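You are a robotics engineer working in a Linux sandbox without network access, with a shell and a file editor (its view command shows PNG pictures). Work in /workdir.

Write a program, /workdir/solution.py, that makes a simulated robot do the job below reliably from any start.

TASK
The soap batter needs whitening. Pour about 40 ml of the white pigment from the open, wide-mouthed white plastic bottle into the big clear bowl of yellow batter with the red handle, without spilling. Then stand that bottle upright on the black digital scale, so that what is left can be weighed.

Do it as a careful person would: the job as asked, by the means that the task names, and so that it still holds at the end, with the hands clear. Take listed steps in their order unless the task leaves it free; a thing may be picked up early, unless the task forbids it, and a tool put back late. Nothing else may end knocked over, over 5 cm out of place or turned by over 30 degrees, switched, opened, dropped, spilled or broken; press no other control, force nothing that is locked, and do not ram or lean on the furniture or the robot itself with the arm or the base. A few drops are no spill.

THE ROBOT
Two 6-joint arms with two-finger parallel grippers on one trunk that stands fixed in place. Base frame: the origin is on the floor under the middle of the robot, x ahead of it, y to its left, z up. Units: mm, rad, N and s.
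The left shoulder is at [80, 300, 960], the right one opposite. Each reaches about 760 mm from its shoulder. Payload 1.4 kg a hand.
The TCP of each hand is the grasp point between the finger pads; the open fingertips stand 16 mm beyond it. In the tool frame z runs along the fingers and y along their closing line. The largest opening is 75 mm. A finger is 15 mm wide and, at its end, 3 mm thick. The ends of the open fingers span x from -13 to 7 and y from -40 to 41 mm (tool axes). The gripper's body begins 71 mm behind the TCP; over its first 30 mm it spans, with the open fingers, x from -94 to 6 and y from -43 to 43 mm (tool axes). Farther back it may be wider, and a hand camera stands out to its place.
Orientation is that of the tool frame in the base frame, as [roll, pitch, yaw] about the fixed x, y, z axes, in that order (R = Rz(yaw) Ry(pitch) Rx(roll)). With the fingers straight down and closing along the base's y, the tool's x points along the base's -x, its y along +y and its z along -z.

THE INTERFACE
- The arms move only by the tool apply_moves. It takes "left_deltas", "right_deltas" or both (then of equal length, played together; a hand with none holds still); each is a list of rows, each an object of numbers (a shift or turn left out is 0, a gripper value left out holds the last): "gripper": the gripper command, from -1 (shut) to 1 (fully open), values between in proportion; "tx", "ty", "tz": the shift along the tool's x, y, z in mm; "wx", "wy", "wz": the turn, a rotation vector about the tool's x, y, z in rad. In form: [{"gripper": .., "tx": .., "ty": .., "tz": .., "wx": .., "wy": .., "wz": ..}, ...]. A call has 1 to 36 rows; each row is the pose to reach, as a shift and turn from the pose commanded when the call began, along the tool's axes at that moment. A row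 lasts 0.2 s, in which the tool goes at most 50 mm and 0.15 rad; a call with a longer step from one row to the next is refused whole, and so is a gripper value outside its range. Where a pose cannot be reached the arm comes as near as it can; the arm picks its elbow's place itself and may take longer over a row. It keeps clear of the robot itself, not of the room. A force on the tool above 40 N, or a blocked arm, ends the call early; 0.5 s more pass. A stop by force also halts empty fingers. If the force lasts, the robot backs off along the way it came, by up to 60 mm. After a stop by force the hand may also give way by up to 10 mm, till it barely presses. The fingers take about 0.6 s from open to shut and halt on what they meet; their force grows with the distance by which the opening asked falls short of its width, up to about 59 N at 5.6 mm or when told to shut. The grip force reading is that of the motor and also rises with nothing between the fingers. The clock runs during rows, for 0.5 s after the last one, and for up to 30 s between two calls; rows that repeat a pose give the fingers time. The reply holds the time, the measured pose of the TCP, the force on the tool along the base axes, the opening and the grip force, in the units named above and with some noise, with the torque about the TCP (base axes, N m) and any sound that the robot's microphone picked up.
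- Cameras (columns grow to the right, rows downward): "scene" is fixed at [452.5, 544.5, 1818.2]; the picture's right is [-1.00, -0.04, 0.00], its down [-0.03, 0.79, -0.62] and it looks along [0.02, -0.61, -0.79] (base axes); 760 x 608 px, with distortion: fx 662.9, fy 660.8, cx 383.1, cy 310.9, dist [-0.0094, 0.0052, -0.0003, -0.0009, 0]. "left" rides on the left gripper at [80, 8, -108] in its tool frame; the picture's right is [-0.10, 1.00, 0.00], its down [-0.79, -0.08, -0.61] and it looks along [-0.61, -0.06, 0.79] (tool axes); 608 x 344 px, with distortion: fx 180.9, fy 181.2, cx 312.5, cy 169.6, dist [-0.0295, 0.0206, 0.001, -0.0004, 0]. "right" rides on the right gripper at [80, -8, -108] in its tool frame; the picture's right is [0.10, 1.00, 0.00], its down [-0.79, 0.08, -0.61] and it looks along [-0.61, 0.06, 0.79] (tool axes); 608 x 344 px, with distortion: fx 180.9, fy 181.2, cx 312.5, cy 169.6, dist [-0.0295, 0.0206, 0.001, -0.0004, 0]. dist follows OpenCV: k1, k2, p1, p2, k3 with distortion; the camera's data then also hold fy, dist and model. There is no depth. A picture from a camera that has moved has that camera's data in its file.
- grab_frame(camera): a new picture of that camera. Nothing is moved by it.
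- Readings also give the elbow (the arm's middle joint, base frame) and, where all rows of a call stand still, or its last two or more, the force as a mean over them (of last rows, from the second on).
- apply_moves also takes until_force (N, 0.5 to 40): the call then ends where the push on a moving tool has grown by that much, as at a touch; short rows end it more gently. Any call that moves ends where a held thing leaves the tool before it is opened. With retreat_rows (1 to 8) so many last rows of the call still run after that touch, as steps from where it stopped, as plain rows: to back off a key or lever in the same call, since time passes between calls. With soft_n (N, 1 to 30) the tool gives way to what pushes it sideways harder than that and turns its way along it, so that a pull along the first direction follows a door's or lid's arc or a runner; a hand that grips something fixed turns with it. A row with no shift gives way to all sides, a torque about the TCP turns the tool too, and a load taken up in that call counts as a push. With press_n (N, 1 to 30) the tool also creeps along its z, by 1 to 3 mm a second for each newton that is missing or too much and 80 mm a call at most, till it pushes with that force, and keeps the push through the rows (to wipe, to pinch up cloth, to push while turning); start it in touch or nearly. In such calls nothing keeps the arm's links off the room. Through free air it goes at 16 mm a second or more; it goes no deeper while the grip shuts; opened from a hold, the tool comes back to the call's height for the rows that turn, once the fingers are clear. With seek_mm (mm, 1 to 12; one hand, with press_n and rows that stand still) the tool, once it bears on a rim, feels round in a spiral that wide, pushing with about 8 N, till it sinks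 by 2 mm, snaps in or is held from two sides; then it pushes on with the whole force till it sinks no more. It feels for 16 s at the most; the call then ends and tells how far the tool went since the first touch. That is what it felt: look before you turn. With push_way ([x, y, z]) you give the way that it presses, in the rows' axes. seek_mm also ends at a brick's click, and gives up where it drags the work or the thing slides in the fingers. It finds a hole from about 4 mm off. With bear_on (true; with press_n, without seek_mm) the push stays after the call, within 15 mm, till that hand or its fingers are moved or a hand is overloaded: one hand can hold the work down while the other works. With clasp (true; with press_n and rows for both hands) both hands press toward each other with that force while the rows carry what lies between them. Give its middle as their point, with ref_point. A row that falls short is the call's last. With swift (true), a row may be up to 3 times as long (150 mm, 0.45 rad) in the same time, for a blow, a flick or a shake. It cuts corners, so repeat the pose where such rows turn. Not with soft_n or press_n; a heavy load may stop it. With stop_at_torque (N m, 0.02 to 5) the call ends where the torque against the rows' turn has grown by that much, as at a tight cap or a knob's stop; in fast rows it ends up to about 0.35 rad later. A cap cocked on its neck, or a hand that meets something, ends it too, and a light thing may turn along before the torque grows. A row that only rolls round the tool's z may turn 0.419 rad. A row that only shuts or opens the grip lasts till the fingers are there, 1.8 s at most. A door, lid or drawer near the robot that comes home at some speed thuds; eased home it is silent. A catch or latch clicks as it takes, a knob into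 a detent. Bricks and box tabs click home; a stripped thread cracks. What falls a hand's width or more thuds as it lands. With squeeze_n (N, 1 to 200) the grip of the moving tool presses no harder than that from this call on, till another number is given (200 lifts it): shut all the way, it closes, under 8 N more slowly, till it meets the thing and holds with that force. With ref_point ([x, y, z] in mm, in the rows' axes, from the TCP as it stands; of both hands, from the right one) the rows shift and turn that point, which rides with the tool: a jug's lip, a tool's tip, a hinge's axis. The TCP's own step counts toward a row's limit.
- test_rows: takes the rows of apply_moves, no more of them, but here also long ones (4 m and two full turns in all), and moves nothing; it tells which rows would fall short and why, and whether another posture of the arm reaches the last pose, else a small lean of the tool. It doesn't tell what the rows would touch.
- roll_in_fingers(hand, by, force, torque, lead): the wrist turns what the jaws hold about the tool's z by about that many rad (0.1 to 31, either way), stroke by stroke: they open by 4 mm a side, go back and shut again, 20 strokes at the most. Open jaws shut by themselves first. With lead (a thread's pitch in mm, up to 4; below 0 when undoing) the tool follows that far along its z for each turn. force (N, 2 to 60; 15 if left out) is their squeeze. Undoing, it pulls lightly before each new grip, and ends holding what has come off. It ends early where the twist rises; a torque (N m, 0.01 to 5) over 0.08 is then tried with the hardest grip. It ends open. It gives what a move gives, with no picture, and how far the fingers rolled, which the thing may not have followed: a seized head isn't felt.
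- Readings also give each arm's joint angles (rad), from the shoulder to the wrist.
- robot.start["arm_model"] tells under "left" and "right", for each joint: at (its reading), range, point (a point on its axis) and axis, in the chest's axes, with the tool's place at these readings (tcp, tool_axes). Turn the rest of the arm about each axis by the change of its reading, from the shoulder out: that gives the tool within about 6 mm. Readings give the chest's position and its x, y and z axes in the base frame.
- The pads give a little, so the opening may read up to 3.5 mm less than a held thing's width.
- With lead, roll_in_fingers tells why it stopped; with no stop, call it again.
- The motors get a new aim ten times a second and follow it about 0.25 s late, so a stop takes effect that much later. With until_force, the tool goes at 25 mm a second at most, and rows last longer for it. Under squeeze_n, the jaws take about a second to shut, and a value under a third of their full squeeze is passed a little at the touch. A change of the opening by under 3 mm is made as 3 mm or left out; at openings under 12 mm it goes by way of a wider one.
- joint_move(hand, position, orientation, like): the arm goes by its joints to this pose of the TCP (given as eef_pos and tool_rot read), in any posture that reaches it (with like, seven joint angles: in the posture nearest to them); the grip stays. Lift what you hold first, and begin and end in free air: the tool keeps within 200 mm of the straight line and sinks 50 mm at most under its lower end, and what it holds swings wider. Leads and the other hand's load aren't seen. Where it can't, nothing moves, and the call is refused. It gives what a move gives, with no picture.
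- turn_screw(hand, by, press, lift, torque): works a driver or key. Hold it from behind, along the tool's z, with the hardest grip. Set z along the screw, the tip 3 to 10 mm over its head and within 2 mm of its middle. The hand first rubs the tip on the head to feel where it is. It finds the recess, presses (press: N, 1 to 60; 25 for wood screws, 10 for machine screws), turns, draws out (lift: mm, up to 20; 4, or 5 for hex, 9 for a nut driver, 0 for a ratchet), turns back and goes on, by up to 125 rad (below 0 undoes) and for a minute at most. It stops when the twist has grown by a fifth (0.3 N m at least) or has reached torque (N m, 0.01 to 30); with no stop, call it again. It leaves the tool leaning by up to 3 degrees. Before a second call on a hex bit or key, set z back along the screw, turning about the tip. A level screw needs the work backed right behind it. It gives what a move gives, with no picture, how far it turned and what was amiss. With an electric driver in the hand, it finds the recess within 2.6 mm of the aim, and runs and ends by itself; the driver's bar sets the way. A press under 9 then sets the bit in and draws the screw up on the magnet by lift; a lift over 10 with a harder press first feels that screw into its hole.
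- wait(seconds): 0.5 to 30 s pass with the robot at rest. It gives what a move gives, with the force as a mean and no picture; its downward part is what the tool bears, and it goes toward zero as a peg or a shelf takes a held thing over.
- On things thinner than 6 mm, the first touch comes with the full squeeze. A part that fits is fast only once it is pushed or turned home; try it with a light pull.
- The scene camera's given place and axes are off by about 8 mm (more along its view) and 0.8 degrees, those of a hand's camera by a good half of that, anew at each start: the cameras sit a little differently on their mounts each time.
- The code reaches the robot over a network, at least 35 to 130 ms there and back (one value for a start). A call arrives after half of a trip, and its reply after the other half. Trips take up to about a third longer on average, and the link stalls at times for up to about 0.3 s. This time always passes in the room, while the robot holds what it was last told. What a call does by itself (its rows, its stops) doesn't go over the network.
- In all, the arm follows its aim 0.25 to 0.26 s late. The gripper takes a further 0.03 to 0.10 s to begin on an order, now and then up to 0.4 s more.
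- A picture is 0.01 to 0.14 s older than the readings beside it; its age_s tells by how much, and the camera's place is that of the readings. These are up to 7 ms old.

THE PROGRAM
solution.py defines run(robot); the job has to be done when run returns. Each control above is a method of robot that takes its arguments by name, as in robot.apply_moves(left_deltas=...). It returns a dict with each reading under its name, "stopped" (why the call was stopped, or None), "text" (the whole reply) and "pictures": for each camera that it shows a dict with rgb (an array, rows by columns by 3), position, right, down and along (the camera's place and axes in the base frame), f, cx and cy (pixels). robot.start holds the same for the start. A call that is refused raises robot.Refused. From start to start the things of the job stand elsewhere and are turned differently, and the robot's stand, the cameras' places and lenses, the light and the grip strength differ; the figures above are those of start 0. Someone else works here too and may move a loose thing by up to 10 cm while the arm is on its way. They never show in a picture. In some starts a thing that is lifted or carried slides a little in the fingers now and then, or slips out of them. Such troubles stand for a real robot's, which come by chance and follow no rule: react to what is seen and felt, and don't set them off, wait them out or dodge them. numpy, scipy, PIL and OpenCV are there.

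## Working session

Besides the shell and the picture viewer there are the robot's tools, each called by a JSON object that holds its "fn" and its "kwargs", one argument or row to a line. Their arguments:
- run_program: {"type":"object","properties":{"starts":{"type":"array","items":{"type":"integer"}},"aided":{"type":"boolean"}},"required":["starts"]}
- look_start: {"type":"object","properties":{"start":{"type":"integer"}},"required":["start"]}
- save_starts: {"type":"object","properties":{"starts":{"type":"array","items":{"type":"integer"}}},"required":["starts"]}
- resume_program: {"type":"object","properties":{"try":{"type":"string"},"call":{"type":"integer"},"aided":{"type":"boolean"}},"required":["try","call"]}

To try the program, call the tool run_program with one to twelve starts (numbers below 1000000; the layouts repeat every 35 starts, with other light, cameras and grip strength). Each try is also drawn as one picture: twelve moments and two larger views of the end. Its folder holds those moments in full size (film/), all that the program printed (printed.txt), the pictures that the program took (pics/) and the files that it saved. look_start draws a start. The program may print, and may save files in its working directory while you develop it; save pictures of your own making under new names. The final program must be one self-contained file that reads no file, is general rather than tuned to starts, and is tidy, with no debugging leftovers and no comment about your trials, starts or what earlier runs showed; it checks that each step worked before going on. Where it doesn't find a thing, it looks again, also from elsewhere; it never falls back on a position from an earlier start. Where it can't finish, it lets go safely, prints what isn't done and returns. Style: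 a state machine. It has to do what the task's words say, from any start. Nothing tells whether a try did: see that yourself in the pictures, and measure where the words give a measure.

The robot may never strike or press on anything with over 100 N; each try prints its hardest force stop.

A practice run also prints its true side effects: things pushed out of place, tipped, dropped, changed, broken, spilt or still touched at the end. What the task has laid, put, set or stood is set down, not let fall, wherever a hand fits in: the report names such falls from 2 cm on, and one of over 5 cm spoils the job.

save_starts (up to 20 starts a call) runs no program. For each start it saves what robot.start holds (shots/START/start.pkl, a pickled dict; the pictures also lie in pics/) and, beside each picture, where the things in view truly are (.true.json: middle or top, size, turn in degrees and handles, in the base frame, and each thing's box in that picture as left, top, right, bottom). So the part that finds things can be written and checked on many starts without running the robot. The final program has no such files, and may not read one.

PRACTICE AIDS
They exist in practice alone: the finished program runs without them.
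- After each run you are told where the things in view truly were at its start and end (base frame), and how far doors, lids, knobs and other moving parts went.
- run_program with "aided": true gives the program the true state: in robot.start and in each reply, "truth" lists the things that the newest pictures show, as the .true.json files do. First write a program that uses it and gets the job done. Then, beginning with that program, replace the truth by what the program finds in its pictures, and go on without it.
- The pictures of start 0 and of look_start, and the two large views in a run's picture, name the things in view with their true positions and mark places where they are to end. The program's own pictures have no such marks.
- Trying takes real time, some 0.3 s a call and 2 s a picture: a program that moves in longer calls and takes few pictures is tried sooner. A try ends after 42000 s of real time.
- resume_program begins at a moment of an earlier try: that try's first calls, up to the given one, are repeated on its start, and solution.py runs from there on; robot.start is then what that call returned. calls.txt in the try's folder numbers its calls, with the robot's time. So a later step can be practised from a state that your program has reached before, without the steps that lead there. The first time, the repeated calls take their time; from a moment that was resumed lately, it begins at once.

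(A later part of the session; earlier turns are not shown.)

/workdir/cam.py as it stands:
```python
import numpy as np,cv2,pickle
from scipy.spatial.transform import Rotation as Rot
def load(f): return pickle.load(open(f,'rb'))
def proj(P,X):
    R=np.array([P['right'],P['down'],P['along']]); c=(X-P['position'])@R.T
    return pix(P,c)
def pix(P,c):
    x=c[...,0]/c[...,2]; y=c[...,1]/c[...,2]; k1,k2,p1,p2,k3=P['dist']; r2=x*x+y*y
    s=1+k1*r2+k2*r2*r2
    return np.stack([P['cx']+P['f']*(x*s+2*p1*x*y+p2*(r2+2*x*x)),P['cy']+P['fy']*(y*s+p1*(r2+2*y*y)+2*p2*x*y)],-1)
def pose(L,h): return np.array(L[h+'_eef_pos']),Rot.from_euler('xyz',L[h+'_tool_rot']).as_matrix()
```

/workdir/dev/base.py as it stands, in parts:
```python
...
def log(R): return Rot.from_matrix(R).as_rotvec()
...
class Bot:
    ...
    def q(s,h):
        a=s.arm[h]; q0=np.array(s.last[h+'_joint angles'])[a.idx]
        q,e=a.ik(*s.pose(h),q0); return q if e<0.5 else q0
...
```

View /workdir/pics/m.png

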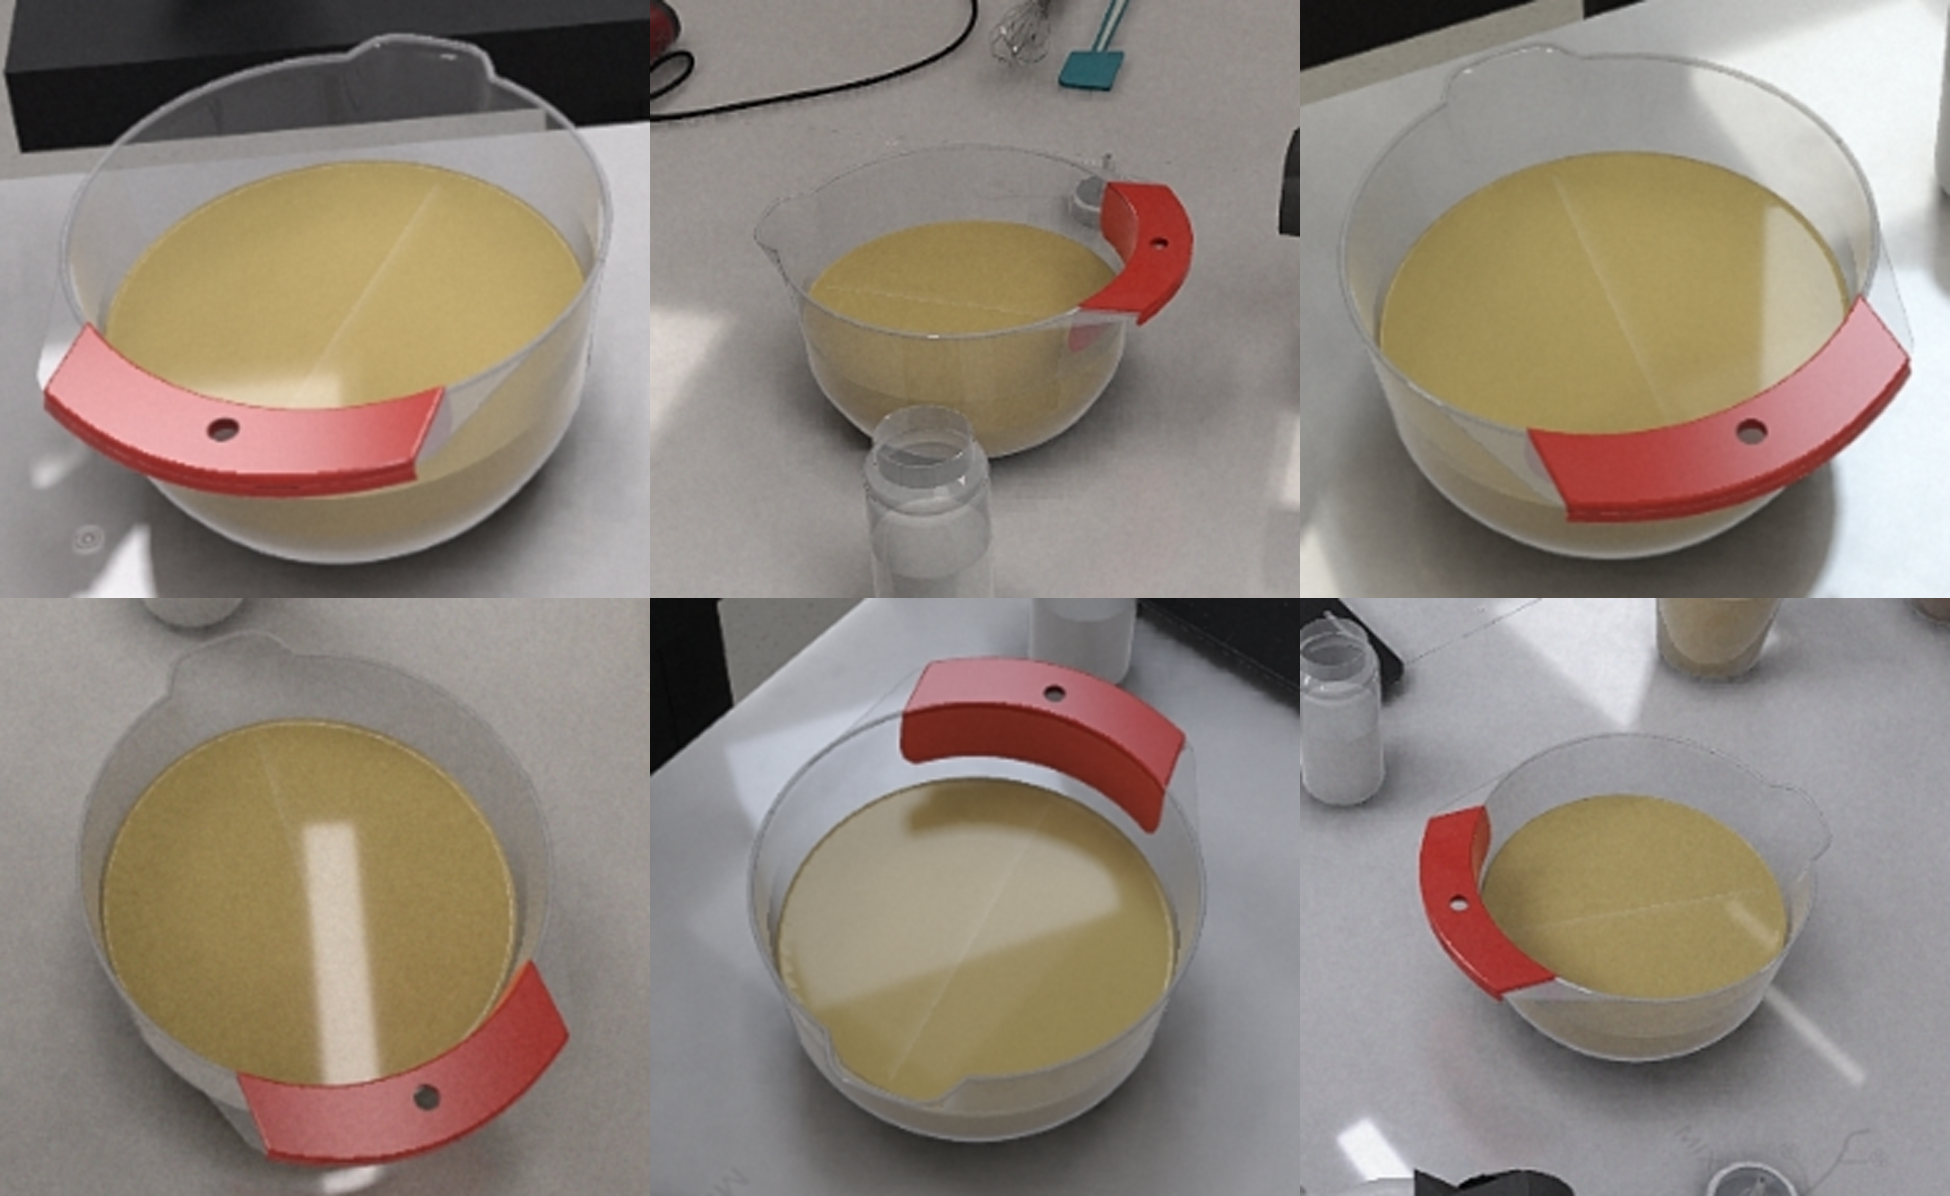

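```bash
cd /workdir
mkdir -p src; python3 - <<'E'
from cam import *
import json
# top-down warps to get handle / scale geometry
ims=[]
for i in (1,8,4,2,0,18):
    t={x['name']:x for x in json.load(open(f'shots/{i}/pics/000_scene.true.json'))['things']}
    P=load(f'shots/{i}/start.pkl')['pictures']['scene']; P={k:np.array(v) if isinstance(v,list) else v for k,v in P.items()}
    col=[]
    for name,z in (('batter bowl',1030),('batter bowl',978),('digital scale',918)):
        w=t[name]; y=np.radians(w['yaw']); e=np.array([np.cos(y),np.sin(y),0]); f=np.array([-e[1],e[0],0])
        c=np.array([*w['centre'][:2],z])
        a,b=np.meshgrid(np.arange(-160,160.),np.arange(-160,160.))
        U=proj(P,c+a[...,None]*e+b[...,None]*f).astype(np.float32)
        im=cv2.remap(P['rgb'][:,:,::-1].copy(),U[...,0],U[...,1],cv2.INTER_CUBIC)
        if 'bowl' in name:
            cv2.circle(im,(173,160),118 if z>1000 else 103,(255,0,0),1)
        else: cv2.rectangle(im,(75,50),(245,270),(0,0,255),1)
        col.append(im)
    ims.append(np.vstack(col))
cv2.imwrite('pics/m.png',np.hstack(ims))
print({k:(v if k!='rgb' else 0) for k,v in P.items()})
E
```

```text
{'position': array([ 646.4,  483.5, 1866.2]), 'right': array([-0.9633,  0.2683,  0.    ]), 'down': array([ 0.2279,  0.8184, -0.5275]), 'along': array([-0.1415, -0.5082, -0.8495]), 'f': 685.7, 'cx': 383.1, 'cy': 310.9, 'fy': 683.6, 'dist': array([-0.0094,  0.0052, -0.0003, -0.0009,  0.    ]), 'model': 'radial', 'age_s': 0.02, 'rgb': 0}
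```

View /workdir/pics/m.png

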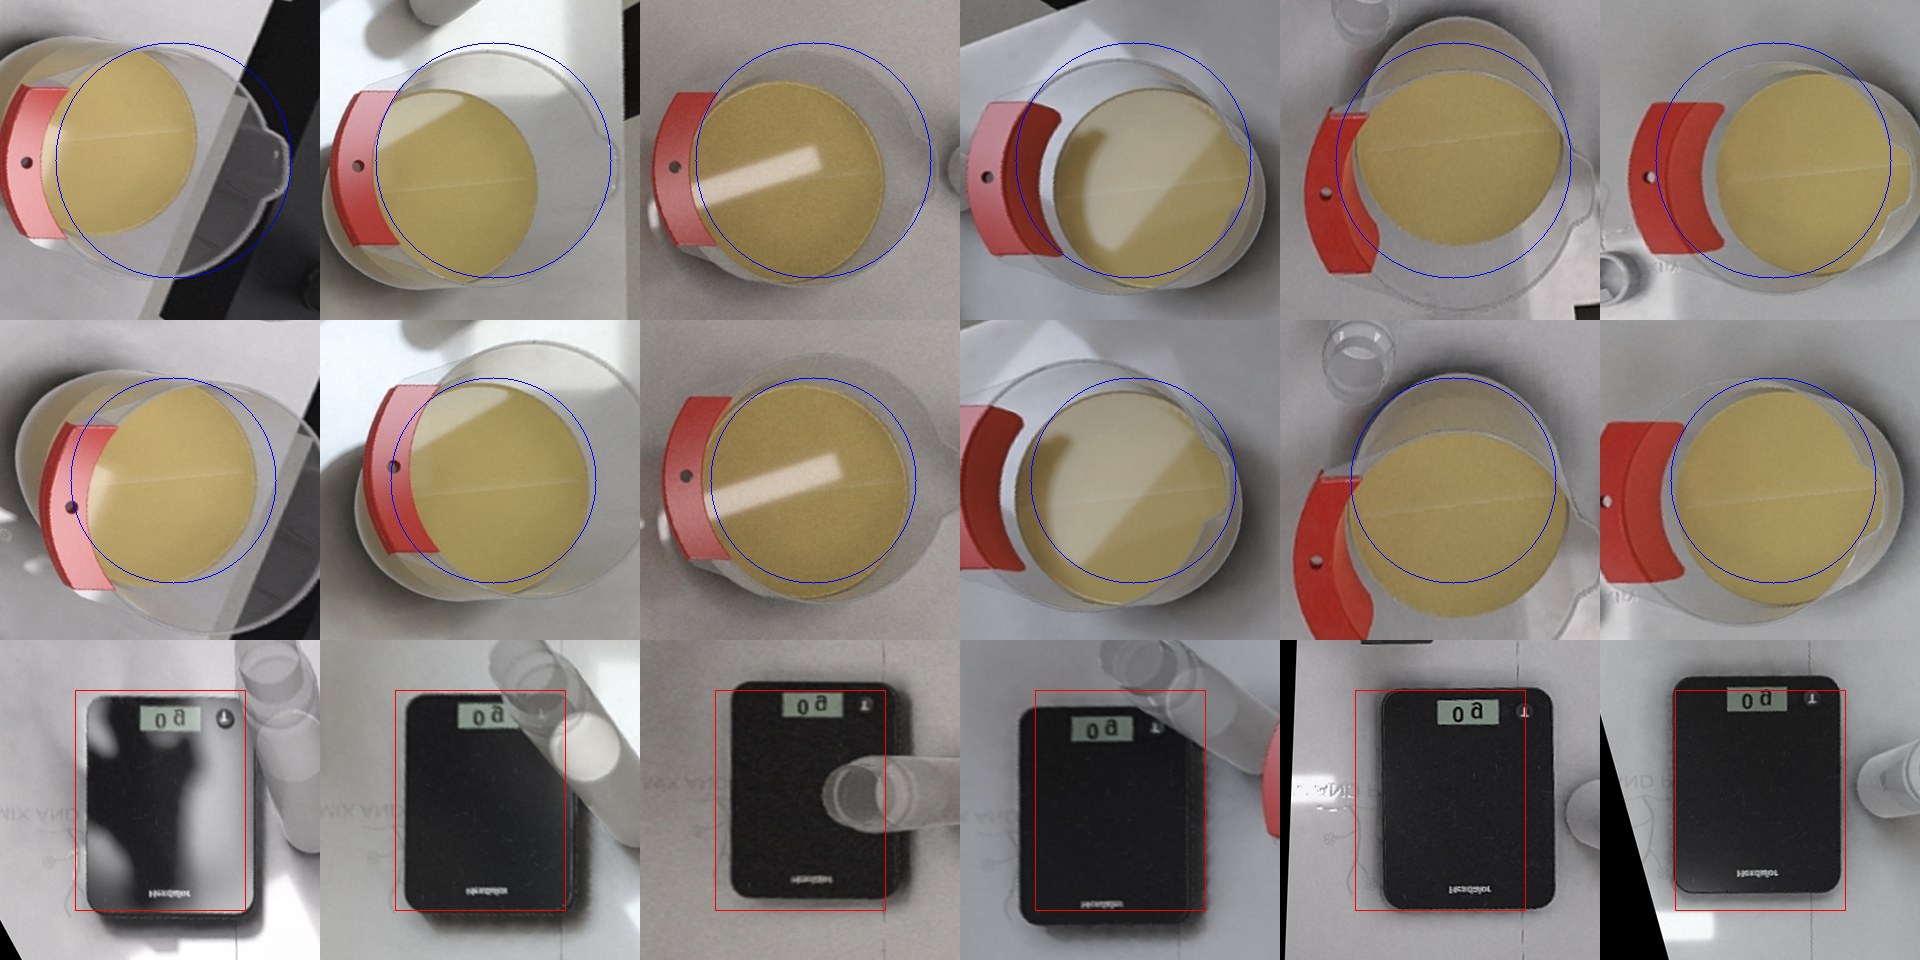

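```bash
cd /workdir; cat > src/a_head.py <<'E'
"""Pour about 40 ml of pigment into the batter bowl, then stand the bottle on the scale.

Lengths are in mm, angles in rad and volumes in ml. A pose is a 4 x 4 matrix.
"""
import itertools
from dataclasses import dataclass

import cv2
import numpy as np
from scipy.ndimage import map_coordinates
from scipy.optimize import brentq, least_squares
from scipy.spatial.transform import Rotation

DOSE = 40.0
HANDS = ("right", "left")
UP = np.array([0.0, 0.0, 1.0])
DEG = np.pi / 180

TABLE = 900.0
SCALE_TOP = TABLE + 18
SCALE_HALF = np.array([110.0, 85.0])
PAN_AHEAD = 18.0
BOWL_TOP = TABLE + 130
BOWL_RADIUS = 118.0
BATTER_TOP = TABLE + 78
BATTER_RADIUS = 106.0
BOTTLE_HEIGHT = 150.0
BODY_RADIUS = 33.4
NECK_RADIUS = 26.0


class Trouble(Exception):
    """A step did not work out; the text says why."""


# --------------------------------------------------------------------------- geometry

def unit(v):
    return v / np.maximum(np.linalg.norm(v, axis=-1, keepdims=True), 1e-9)


def heading(angle):
    return np.stack([np.cos(angle), np.sin(angle), np.zeros_like(angle)], -1)


def bearing(v):
    return np.arctan2(v[..., 1], v[..., 0])


def turn(vector):
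    vector = np.asarray(vector, float)
    return Rotation.from_rotvec(vector.reshape(-1, 3)).as_matrix().reshape(vector.shape + (3,))


def turn_vector(matrix):
    return Rotation.from_matrix(matrix).as_rotvec()


def turn_onto(a, b):
    """The smallest turn that takes direction a to direction b."""
    axis = np.cross(a, b)
    return turn(unit(axis) * np.arctan2(np.linalg.norm(axis), a @ b))


def pose(place=(0, 0, 0), axes=np.eye(3)):
    place, axes = np.asarray(place, float), np.asarray(axes, float)
    result = np.zeros(np.broadcast_shapes(place.shape[:-1], axes.shape[:-2]) + (4, 4))
    result[..., :3, :3], result[..., :3, 3], result[..., 3, 3] = axes, place, 1
    return result


def inverse(frame):
    return np.linalg.inv(frame)


def carry(frame, points):
    """Points given in a frame (or in each of a stack of frames), in the outer coordinates."""
    return points @ np.swapaxes(frame[..., :3, :3], -1, -2) + frame[..., None, :3, 3]


def ring(radius, height, count):
    return radius * heading(np.arange(count) * 2 * np.pi / count) + height * UP


E
cat > src/c_view.py <<'E'
# --------------------------------------------------------------------------- pictures

class View:
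    """A picture with its camera's pose, and a mask of what the robot itself hides."""

    def __init__(self, picture, frame=None):
        self.rgb = picture["rgb"].astype(np.float32)
        self.focal = np.array([picture["f"], picture.get("fy", picture["f"])])
        self.middle = np.array([picture["cx"], picture["cy"]])
        self.distortion = picture.get("dist", [0] * 5)
        self.frame = camera_pose(picture) if frame is None else frame
        self.clear = np.ones(self.rgb.shape[:2], np.float32)
        self.grey = np.log(self.rgb.mean(2) + 10)

    @property
    def eye(self):
        return self.frame[:3, 3]

    def project(self, points):
        local = (points - self.eye) @ self.frame[:3, :3]
        depth = np.maximum(local[..., 2], 1.0)
        x, y = np.clip(local[..., 0] / depth, -4, 4), np.clip(local[..., 1] / depth, -4, 4)
        k1, k2, p1, p2, _ = self.distortion
        r2 = x * x + y * y
        gain = 1 + k1 * r2 + k2 * r2 * r2
        bent = [x * gain + 2 * p1 * x * y + p2 * (r2 + 2 * x * x),
                y * gain + 2 * p2 * x * y + p1 * (r2 + 2 * y * y)]
        return np.stack(bent, -1) * self.focal + self.middle

    def hide(self, points, margin=3):
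        """Mask out the convex hull of these points."""
        points = points[(points - self.eye) @ self.frame[:3, 2] > 5]
        if len(points) > 2:
            hull = cv2.convexHull(np.round(self.project(points)).astype(np.int32))
            cv2.fillConvexPoly(self.clear, hull, 0)
            cv2.polylines(self.clear, [hull], True, 0, 2 * margin + 1)

    def colours(self):
        """The picture scaled so that the table and the walls are a neutral 1."""
        smooth = cv2.GaussianBlur(self.rgb, (0, 0), 1.0)
        pixels = smooth[self.clear > 0][::7]
        light = pixels.mean(1)
        return smooth / np.median(pixels[light >= np.median(light)], axis=0)

    def orientation(self, blur):
        """The local edge direction as a doubled angle, with a length of 0 to 1."""
        smooth = cv2.GaussianBlur(self.grey, (0, 0), 0.9)
        gy, gx = np.gradient(smooth)
        energy = gx * gx + gy * gy
        floor = 4 * np.median(energy[self.clear > 0]) + 1e-6
        field = np.stack([gx * gx - gy * gy, 2 * gx * gy], -1) / (energy + floor)[..., None]
        return cv2.GaussianBlur(field * self.clear[..., None], (0, 0), blur)


def camera_pose(picture):
    axes = np.array([picture[key] for key in ("right", "down", "along")], float).T
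    return pose(picture["position"], Rotation.from_matrix(axes).as_matrix())


def sample(image, pixels):
    """The image's values at these pixels; zero outside of it."""
    flat = pixels.reshape(-1, 2).astype(np.float32)
    grid = np.resize(flat, (-(-len(flat) // 1024), 1024, 2))
    values = cv2.remap(image, grid, None, cv2.INTER_LINEAR)
    return values.reshape(-1, *image.shape[2:])[:len(flat)].reshape(pixels.shape[:-1] + image.shape[2:])


def edge_agreement(view, field, points, tangents):
    """For each model point, how well an edge in the picture runs along its tangent."""
    pixels = view.project(points)
    along = unit(view.project(points + tangents) - pixels)
    across = np.stack([along[..., 1] ** 2 - along[..., 0] ** 2, -2 * along[..., 0] * along[..., 1]], -1)
    return (sample(field, pixels) * across).sum(-1)


def ramp(values, low, high):
    return np.clip((values - low) / (high - low), 0, 1).astype(np.float32)


E
cat > src/d_find.py <<'E'
# --------------------------------------------------------------------------- bowl and scale

CELL = 4.0
PLAN = np.stack(np.meshgrid(np.arange(200, 1100, CELL), np.arange(-800, 750, CELL), indexing="ij"), -1)
STENCIL = np.stack(np.meshgrid(*[np.arange(-42, 43) * CELL] * 2, indexing="ij"), -1)
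WORK_AREA = (PLAN[..., 0] > 340) & (PLAN[..., 0] < 900) & (np.abs(PLAN[..., 1]) < 600)


@dataclass
class Sighting:
    place: np.ndarray
    yaw: float
    score: float


def from_above(view, image, height):
    """The image laid onto the level plane at this height."""
    points = np.concatenate([PLAN, np.full(PLAN.shape[:2] + (1,), height)], -1)
    return sample(image * view.clear, view.project(points))


def coverage(plan, shape):
    """For each place on the plan, its mean over the shape laid there."""
    return cv2.filter2D(plan, -1, shape.astype(np.float32) / shape.sum(), borderType=cv2.BORDER_CONSTANT)


def best_placement(rate, yaws, height):
    """The place and yaw where rate(x, y) of the turned stencil is highest."""
    best = Sighting(np.zeros(3), 0.0, -np.inf)
    for yaw in yaws:
        x, y = np.moveaxis(STENCIL @ turn(yaw * UP)[:2, :2], -1, 0)
        scores = np.where(WORK_AREA, rate(x, y), -np.inf)
        cell = np.unravel_index(scores.argmax(), scores.shape)
        if scores[cell] > best.score:
            best = Sighting(np.r_[PLAN[cell], height], yaw, float(scores[cell]))
    return best


def find_bowl(view):
    """The middle of the rim and the way to the spout: a yellow disc with a red band beside it."""
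    r, g, b = np.moveaxis(view.colours() + 0.05, -1, 0)
    yellow = ramp((np.minimum(r, g) - b - 0.7 * np.abs(r - g)) / r, 0.03, 0.22)
    red = ramp((r - g - np.abs(g - b)) / r, 0.04, 0.2)
    batter, handle = from_above(view, yellow, BATTER_TOP), from_above(view, red, BOWL_TOP)
    radius = np.linalg.norm(STENCIL, axis=-1)
    disc = coverage(batter, radius < BATTER_RADIUS) - coverage(batter, abs(radius - BATTER_RADIUS - 14) < 12)

    def rate(x, y):
        band = (x < 0) & (radius > BOWL_RADIUS - 2) & (radius < 153) & (abs(y) < 77)
        around = (x < 0) & (radius > BOWL_RADIUS - 2) & (radius < 167) & (abs(y) < 93) & ~band
        return (disc + coverage(handle, band) - coverage(handle, around)) / 2

    return best_placement(rate, np.arange(0, 360, 6) * DEG, BOWL_TOP)


def find_scale(view):
    """The middle of the scale and the way from its display: a dark slab with a green window."""
    r, g, b = np.moveaxis(view.colours() + 0.05, -1, 0)
    dark = from_above(view, ramp(-g, -0.65, -0.4), SCALE_TOP)
    green = from_above(view, ramp((g - np.maximum(r, b)) / g, 0.01, 0.06) * ramp(g, 0.4, 0.6), SCALE_TOP)

    def rate(x, y):
        inset = np.minimum(SCALE_HALF[0] - abs(x), SCALE_HALF[1] - abs(y))
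        window = (abs(x + 86) < 12) & (abs(y) < 30)
        slab = coverage(dark, (inset > 0) & ~window) + coverage(dark, (inset > 0) & (inset < 12))
        surround = coverage(dark, (inset < -6) & (inset > -30))
        return (slab - 2 * surround + 2 * coverage(green, window)) / 4

    return best_placement(rate, np.arange(0, 360, 5) * DEG, SCALE_TOP)


E
cat > lib.py <<'E'
import glob,pickle,json,sys,time
for f in sorted(glob.glob('/workdir/src/[a-x]*.py')): exec(compile(open(f).read(),f,'exec'))
np.set_printoptions(precision=2,suppress=True,linewidth=220)
def load(f): return pickle.load(open(f,'rb'))
def truth_of(things):
    t={x['name']:x for x in things}; o={}
    if 'batter bowl' in t:
        w=t['batter bowl']; y=w['yaw']*DEG; o['bowl']=(np.array([*w['centre'][:2],1030.])+13*heading(y),y)
    if 'digital scale' in t:
        w=t['digital scale']; o['scale']=(np.array([*w['centre'][:2],918.]),(w['yaw']+90)*DEG)
    if 'titanium dioxide bottle' in t:
        w=t['titanium dioxide bottle']; o['bottle']=(np.array(w['centre'])-75*UP,w['tilt'])
    return o
def shots():
    for d in sorted(glob.glob('/workdir/shots/*'),key=lambda s:int(s.split('/')[-1])):
        yield int(d.split('/')[-1]),load(d+'/start.pkl'),truth_of(json.load(open(d+'/pics/000_scene.true.json'))['things'])
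def wrap(a): return (a+np.pi)%(2*np.pi)-np.pi
def draw(im,U,k,col=(0,0,255),r=1):
    for u in U.reshape(-1,2): cv2.circle(im,tuple(np.round(((u+.5)*k-.5)*8).astype(int)),int(8*r),col,-1,cv2.LINE_AA,3)
def grid(ims,cols,out='/workdir/pics/m.png'):
    H=max(i.shape[0] for i in ims);W=max(i.shape[1] for i in ims)
    ims=[cv2.copyMakeBorder(i,0,H-i.shape[0],0,W-i.shape[1],0) for i in ims]
    while len(ims)%cols: ims.append(ims[0]*0)
    cv2.imwrite(out,np.vstack([np.hstack(ims[i:i+cols]) for i in range(0,len(ims),cols)]))
E
cat > t_scene.py <<'E'
exec(open('lib.py').read())
for i,s,T in shots():
    v=View(s['pictures']['scene']); t0=time.time()
    b=find_bowl(v); c=find_scale(v)
    print(i,'bowl %.2f'%b.score,(b.place-T['bowl'][0])[:2],round(wrap(b.yaw-T['bowl'][1])/DEG),'scale %.2f'%c.score,(c.place-T['scale'][0])[:2],round(wrap(c.yaw-T['scale'][1])/DEG),'diff',(b.place-T['bowl'][0]-c.place+T['scale'][0])[:2],'%.2fs'%(time.time()-t0))
E
python3 t_scene.py
```

```text
0 bowl 0.82 [  0.93 -33.64] 0 scale 0.92 [ -4. -28.] 0 diff [ 4.93 -5.64] 1.59s
1 bowl 0.78 [25.05 -7.87] -2 scale 0.46 [  6. -10.] 0 diff [19.05  2.13] 1.57s
2 bowl 0.76 [10.55 19.22] -2 scale 0.82 [14. 12.] -5 diff [-3.45  7.22] 1.59s
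3 bowl 0.85 [ 9.45 14.01] -2 scale 0.95 [ 8. 20.] 0 diff [ 1.45 -5.99] 1.60s
4 bowl 0.85 [ -5.98 -11.36] 0 scale 0.86 [-10. -16.] 0 diff [4.02 4.64] 1.62s
5 bowl 0.68 [ -6. -11.] 6 scale 0.72 [  0. -14.] 0 diff [-6.  3.] 1.53s
6 bowl 0.80 [  1.61 -15.14] 2 scale 0.69 [  0. -12.] 0 diff [ 1.61 -3.14] 1.67s
7 bowl 0.85 [12.36  5.02] 0 scale 0.57 [4. 4.] 0 diff [8.36 1.02] 1.59s
8 bowl 0.78 [ 9.   -6.77] -1 scale 0.63 [  2. -12.] -5 diff [7.   5.23] 1.63s
9 bowl 0.81 [ -0.87 -17.95] 1 scale 0.77 [  0. -12.] 0 diff [-0.87 -5.95] 1.75s
10 bowl 0.88 [15.97 -7.09] 2 scale 0.85 [ 6. -6.] 0 diff [ 9.97 -1.09] 1.87s
11 bowl 0.79 [ 20.9  -25.42] -1 scale 0.94 [ 10. -16.] 0 diff [10.9  -9.42] 1.77s
12 bowl 0.80 [-19.   9.] 0 scale 0.91 [-8.  6.] 0 diff [-11.   3.] 1.69s
13 bowl 0.78 [ -8.14 -14.61] 2 scale 0.78 [ 2. -2.] -5 diff [-10.14 -12.61] 1.71s
14 bowl 0.66 [14.8  -5.43] -5 scale 0.52 [0. 8.] -5 diff [ 14.8  -13.43] 1.73s
15 bowl 0.68 [34.05  1.87] 7 scale 0.89 [32.  6.] 5 diff [ 2.05 -4.13] 1.69s
16 bowl 0.85 [-10.29   3.23] 1 scale 0.74 [-6. -2.] 0 diff [-4.29  5.23] 1.63s
17 bowl 0.86 [-5.68  5.98] -3 scale 0.87 [ 2. -8.] 0 diff [-7.68 13.98] 1.62s
18 bowl 0.90 [-19.87   6.05] 1 scale 0.84 [-14.   2.] 0 diff [-5.87  4.05] 1.61s
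19 bowl 0.85 [-19.91 -11.97] 4 scale 0.84 [-10.  -6.] 0 diff [-9.91 -5.97] 1.66s
```

{"fn": "save_starts", "kwargs": {
  "starts": [35,36,37,38,39,40,41,42,43,44,45,46,47,48,49,50,51,52,53,54]
}}

```text
shots/35: start.pkl, pics/000_scene.true.json, pics/000_right.true.json, pics/000_left.true.json
shots/36: start.pkl, pics/000_scene.true.json, pics/000_right.true.json, pics/000_left.true.json
shots/37: start.pkl, pics/000_scene.true.json, pics/000_right.true.json, pics/000_left.true.json
shots/38: start.pkl, pics/000_scene.true.json, pics/000_right.true.json, pics/000_left.true.json
shots/39: start.pkl, pics/000_scene.true.json, pics/000_right.true.json, pics/000_left.true.json
shots/40: start.pkl, pics/000_scene.true.json, pics/000_right.true.json, pics/000_left.true.json
shots/41: start.pkl, pics/000_scene.true.json, pics/000_right.true.json, pics/000_left.true.json
shots/42: start.pkl, pics/000_scene.true.json, pics/000_right.true.json, pics/000_left.true.json
shots/43: start.pkl, pics/000_scene.true.json, pics/000_right.true.json, pics/000_left.true.json
shots/44: start.pkl, pics/000_scene.true.json, pics/000_right.true.json, pics/000_left.true.json
shots/45: start.pkl, pics/000_scene.true.json, pics/000_right.true.json, pics/000_left.true.json
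shots/46: start.pkl, pics/000_scene.true.json, pics/000_right.true.json, pics/000_left.true.json
shots/47: start.pkl, pics/000_scene.true.json, pics/000_right.true.json, pics/000_left.true.json
shots/48: start.pkl, pics/000_scene.true.json, pics/000_right.true.json, pics/000_left.true.json
shots/49: start.pkl, pics/000_scene.true.json, pics/000_right.true.json, pics/000_left.true.json
shots/50: start.pkl, pics/000_scene.true.json, pics/000_right.true.json, pics/000_left.true.json
shots/51: start.pkl, pics/000_scene.true.json, pics/000_right.true.json, pics/000_left.true.json
shots/52: start.pkl, pics/000_scene.true.json, pics/000_right.true.json, pics/000_left.true.json
shots/53: start.pkl, pics/000_scene.true.json, pics/000_right.true.json, pics/000_left.true.json
shots/54: start.pkl, pics/000_scene.true.json, pics/000_right.true.json, pics/000_left.true.json
```

```bash
cd /workdir; cat > t_prof.py <<'E'
exec(open('lib.py').read())
def outline(eye):
    # eye in bottle frame (...,3)
    d=np.linalg.norm(eye[...,:2],axis=-1)[...,None]; a=bearing(eye)[...,None]; X=[];T=[]
    for r,zs in ((33.4,np.linspace(10,108,14)),(26,np.array([138,142,146.]))):
        for s in (1,-1):
            x=r*heading(a+s*np.arccos(r/d))+zs[:,None]*UP; X.append(x);T.append(np.broadcast_to(UP,x.shape))
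    for r,z,span,n in ((32,3,75,14),(32,117,75,10),(26,133,80,8),(26,150,170,18)):
        b=a+np.linspace(-span,span,n)*DEG
        X.append(r*heading(b)+z*UP);T.append(heading(b+np.pi/2))
    return np.concatenate(X,-2),np.concatenate(T,-2)
def search(v,P,blur):
    X,T=outline(v.eye-P); return edge_agreement(v,v.orientation(blur),X+P[:,None],T).mean(1)
R=[];ims=[]
for i,s,T in shots():
    v=View(s['pictures']['scene']); t0=time.time()
    P=np.stack(np.meshgrid(np.arange(380,850,5.),np.arange(-500,500,5.),[900.]),-1).reshape(-1,3)
    sc=search(v,P,1.5); out=[]
    for k in range(4):
        p=P[sc.argmax()]; sc[np.linalg.norm(P-p,axis=1)<40]=-1
        Q=p+np.stack(np.meshgrid(np.arange(-8,8.1,1.),np.arange(-8,8.1,1.),[0.]),-1).reshape(-1,3); q=search(v,Q,0.6)
        out.append((q.max(),Q[q.argmax()]))
    out.sort(key=lambda o:-o[0]); p=out[0][1]
    print(i,[round(float(o[0]),2) for o in out],(p-T['bottle'][0])[:2],'%.1fs'%(time.time()-t0))
    R.append((i,p))
    u=v.project(p+75*UP).astype(int); im=cv2.copyMakeBorder(s['pictures']['scene']['rgb'][:,:,::-1],100,100,100,100,0)[u[1]+35:u[1]+165,u[0]+55:u[0]+145]
    im=cv2.resize(im,None,fx=2.1,fy=2.1,interpolation=cv2.INTER_CUBIC); draw(im,v.project(outline(v.eye-p)[0]+p)-u+[45,65],2.1,r=0.7); ims.append(im)
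grid(ims,10); pickle.dump(R,open('pics/scene_bottles.pkl','wb'))
E
python3 t_prof.py
```

```text
0 [0.58, 0.4, 0.37, 0.35] [ -2. -30.] 0.9s
1 [0.69, 0.36, 0.36, 0.34] [  6. -10.] 0.5s
2 [0.49, 0.49, 0.42, 0.25] [ 6. 28.] 0.6s
3 [0.59, 0.36, 0.29, 0.27] [ 2. 27.] 0.7s
4 [0.57, 0.4, 0.38, 0.32] [-10.  -9.] 0.7s
5 [0.44, 0.35, 0.32, 0.25] [-6. -5.] 0.6s
6 [0.65, 0.37, 0.34, 0.34] [-10.  -7.] 0.6s
7 [0.68, 0.37, 0.33, 0.32] [3. 4.] 0.6s
8 [0.7, 0.53, 0.32, 0.31] [ 0. -8.] 0.6s
9 [0.68, 0.43, 0.35, 0.26] [ 2. -7.] 0.7s
10 [0.64, 0.43, 0.39, 0.38] [ 8. -4.] 0.9s
11 [0.59, 0.31, 0.29, 0.24] [ 11. -19.] 0.8s
12 [0.57, 0.35, 0.28, 0.27] [-15.  14.] 0.8s
13 [0.63, 0.27, 0.27, 0.25] [4. 1.] 0.7s
14 [0.56, 0.31, 0.26, 0.26] [ 2. 11.] 0.7s
15 [0.51, 0.4, 0.25, 0.25] [36. -1.] 0.8s
16 [0.67, 0.35, 0.34, 0.27] [-4.  3.] 0.7s
17 [nan, nan, nan, 0.63] [ 76. 421.] 0.8s/workdir/t_prof.py:7: RuntimeWarning: invalid value encountered in arccos
  x=r*heading(a+s*np.arccos(r/d))+zs[:,None]*UP; X.append(x);T.append(np.broadcast_to(UP,x.shape))
<string>:19: RuntimeWarning: invalid value encountered in cast
Traceback (most recent call last):
  File "/workdir/t_prof.py", line 27, in <module>
    im=cv2.resize(im,None,fx=2.1,fy=2.1,interpolation=cv2.INTER_CUBIC); draw(im,v.project(outline(v.eye-p)[0]+p)-u+[45,65],2.1,r=0.7); ims.append(im)
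                                                                        ~~~~^^^^^^^^^^^^^^^^^^^^^^^^^^^^^^^^^^^^^^^^^^^^^^^^^^^^^^^^^
  File "<string>", line 19, in draw
cv2.error: OpenCV(4.12.0) :-1: error: (-5:Bad argument) in function 'circle'
> Overload resolution failed:
>  - Can't parse 'center'. Sequence item with index 0 has a wrong type
>  - Can't parse 'center'. Sequence item with index 0 has a wrong type
```

View /workdir/pics/m.png

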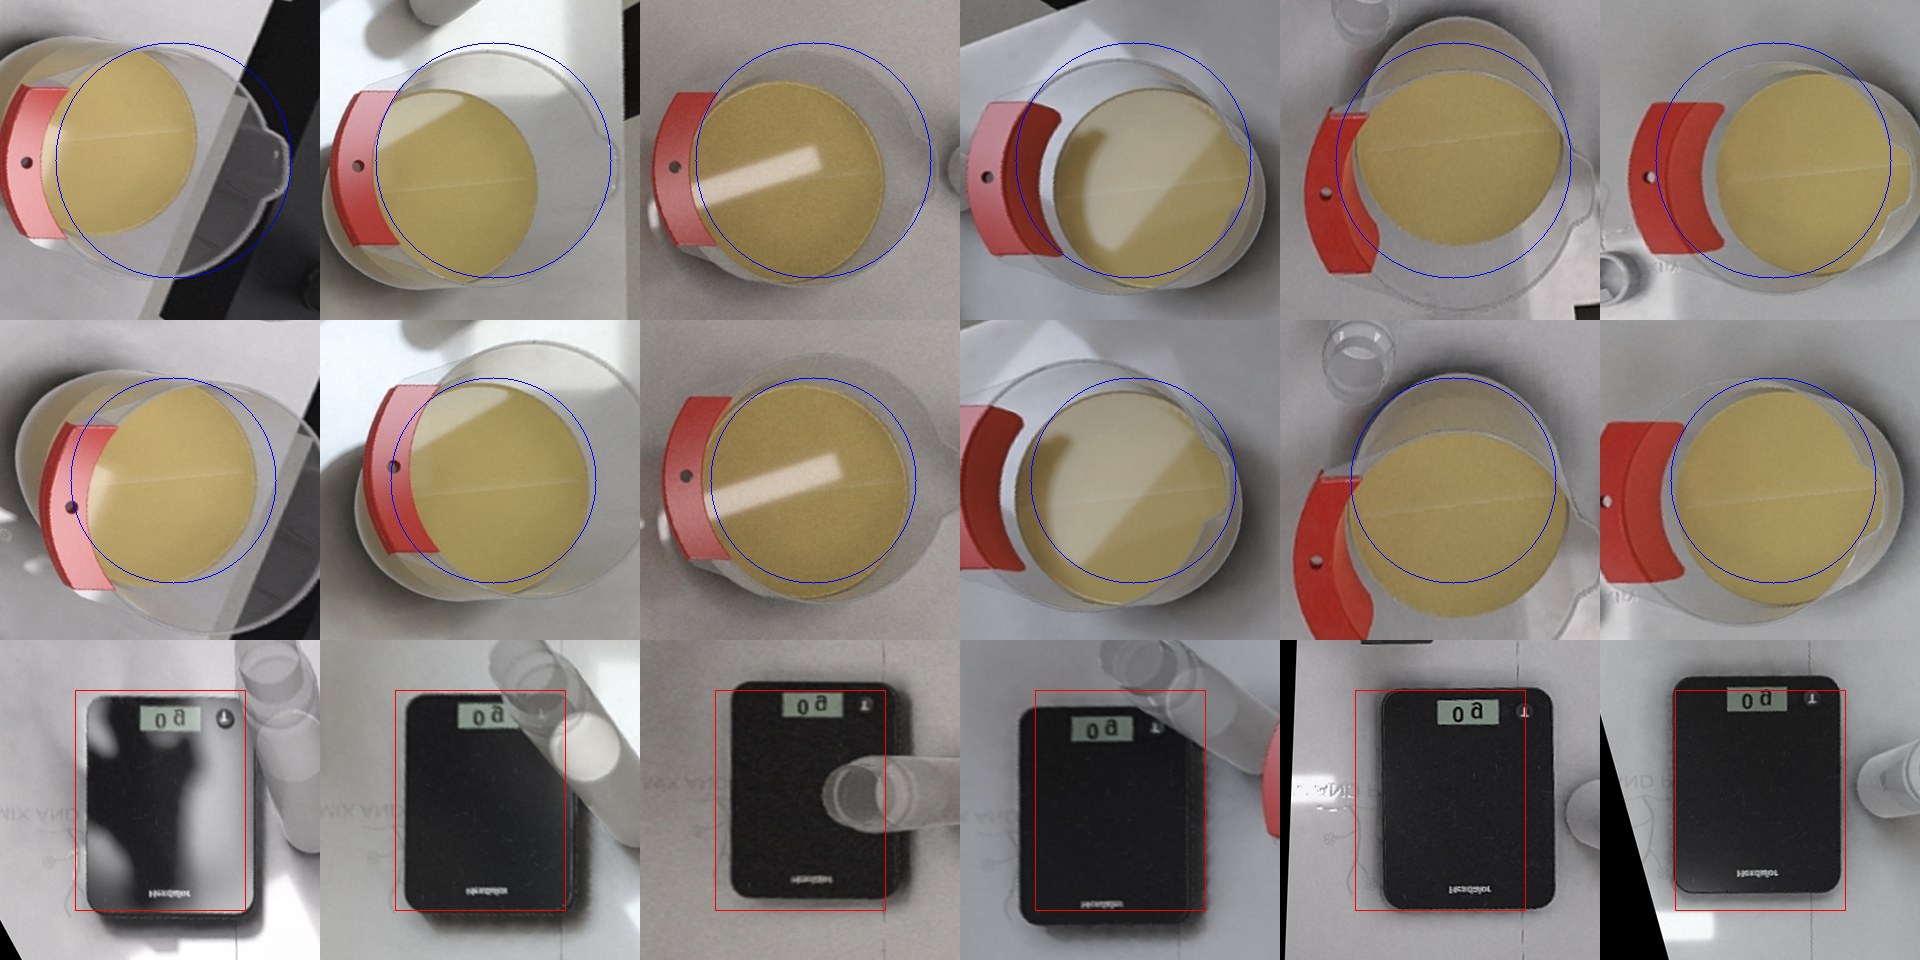

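```bash
cd /workdir; sed -i 's/np.arccos(r\/d)/np.arccos(np.minimum(1,r\/d))/' t_prof.py; python3 t_prof.py | tail -23
```

```text
17 [0.63, 0.3, 0.28, 0.26] [ 1. -5.] 0.5s
18 [0.73, 0.38, 0.38, 0.33] [-16.   5.] 0.5s
19 [0.69, 0.45, 0.29, 0.28] [-11.  -3.] 0.5s
35 [0.62, 0.35, 0.34, 0.3] [5. 9.] 0.6s
36 [0.66, 0.51, 0.38, 0.36] [-23. -19.] 0.5s
37 [0.72, 0.38, 0.29, 0.27] [-9. -1.] 0.5s
38 [0.54, 0.45, 0.36, 0.3] [ 3. -5.] 0.5s
39 [0.7, 0.37, 0.34, 0.27] [-11.  -4.] 0.7s
40 [0.7, 0.45, 0.35, 0.31] [30. -1.] 0.5s
41 [0.51, 0.29, 0.25, 0.24] [-23.  34.] 0.5s
42 [0.57, 0.24, 0.22, 0.2] [10. -2.] 0.5s
43 [0.7, 0.35, 0.29, 0.27] [-10.  11.] 0.7s
44 [0.73, 0.35, 0.32, 0.28] [-3. 13.] 0.5s
45 [0.69, 0.36, 0.32, 0.27] [ -4. -20.] 0.6s
46 [0.71, 0.45, 0.36, 0.35] [22. 11.] 0.5s
47 [0.68, 0.31, 0.27, 0.27] [15. 13.] 0.5s
48 [0.61, 0.27, 0.26, 0.25] [ 6. 16.] 0.4s
49 [0.6, 0.31, 0.3, 0.28] [-19.   7.] 0.4s
50 [0.58, 0.34, 0.33, 0.31] [-5.  3.] 0.5s
51 [0.63, 0.51, 0.42, 0.33] [-6. 12.] 0.7s
52 [0.57, 0.38, 0.34, 0.28] [  9. -24.] 0.5s
53 [0.66, 0.49, 0.44, 0.36] [-5.  6.] 0.5s
54 [0.42, 0.27, 0.27, 0.26] [-13.  11.] 0.5s
```

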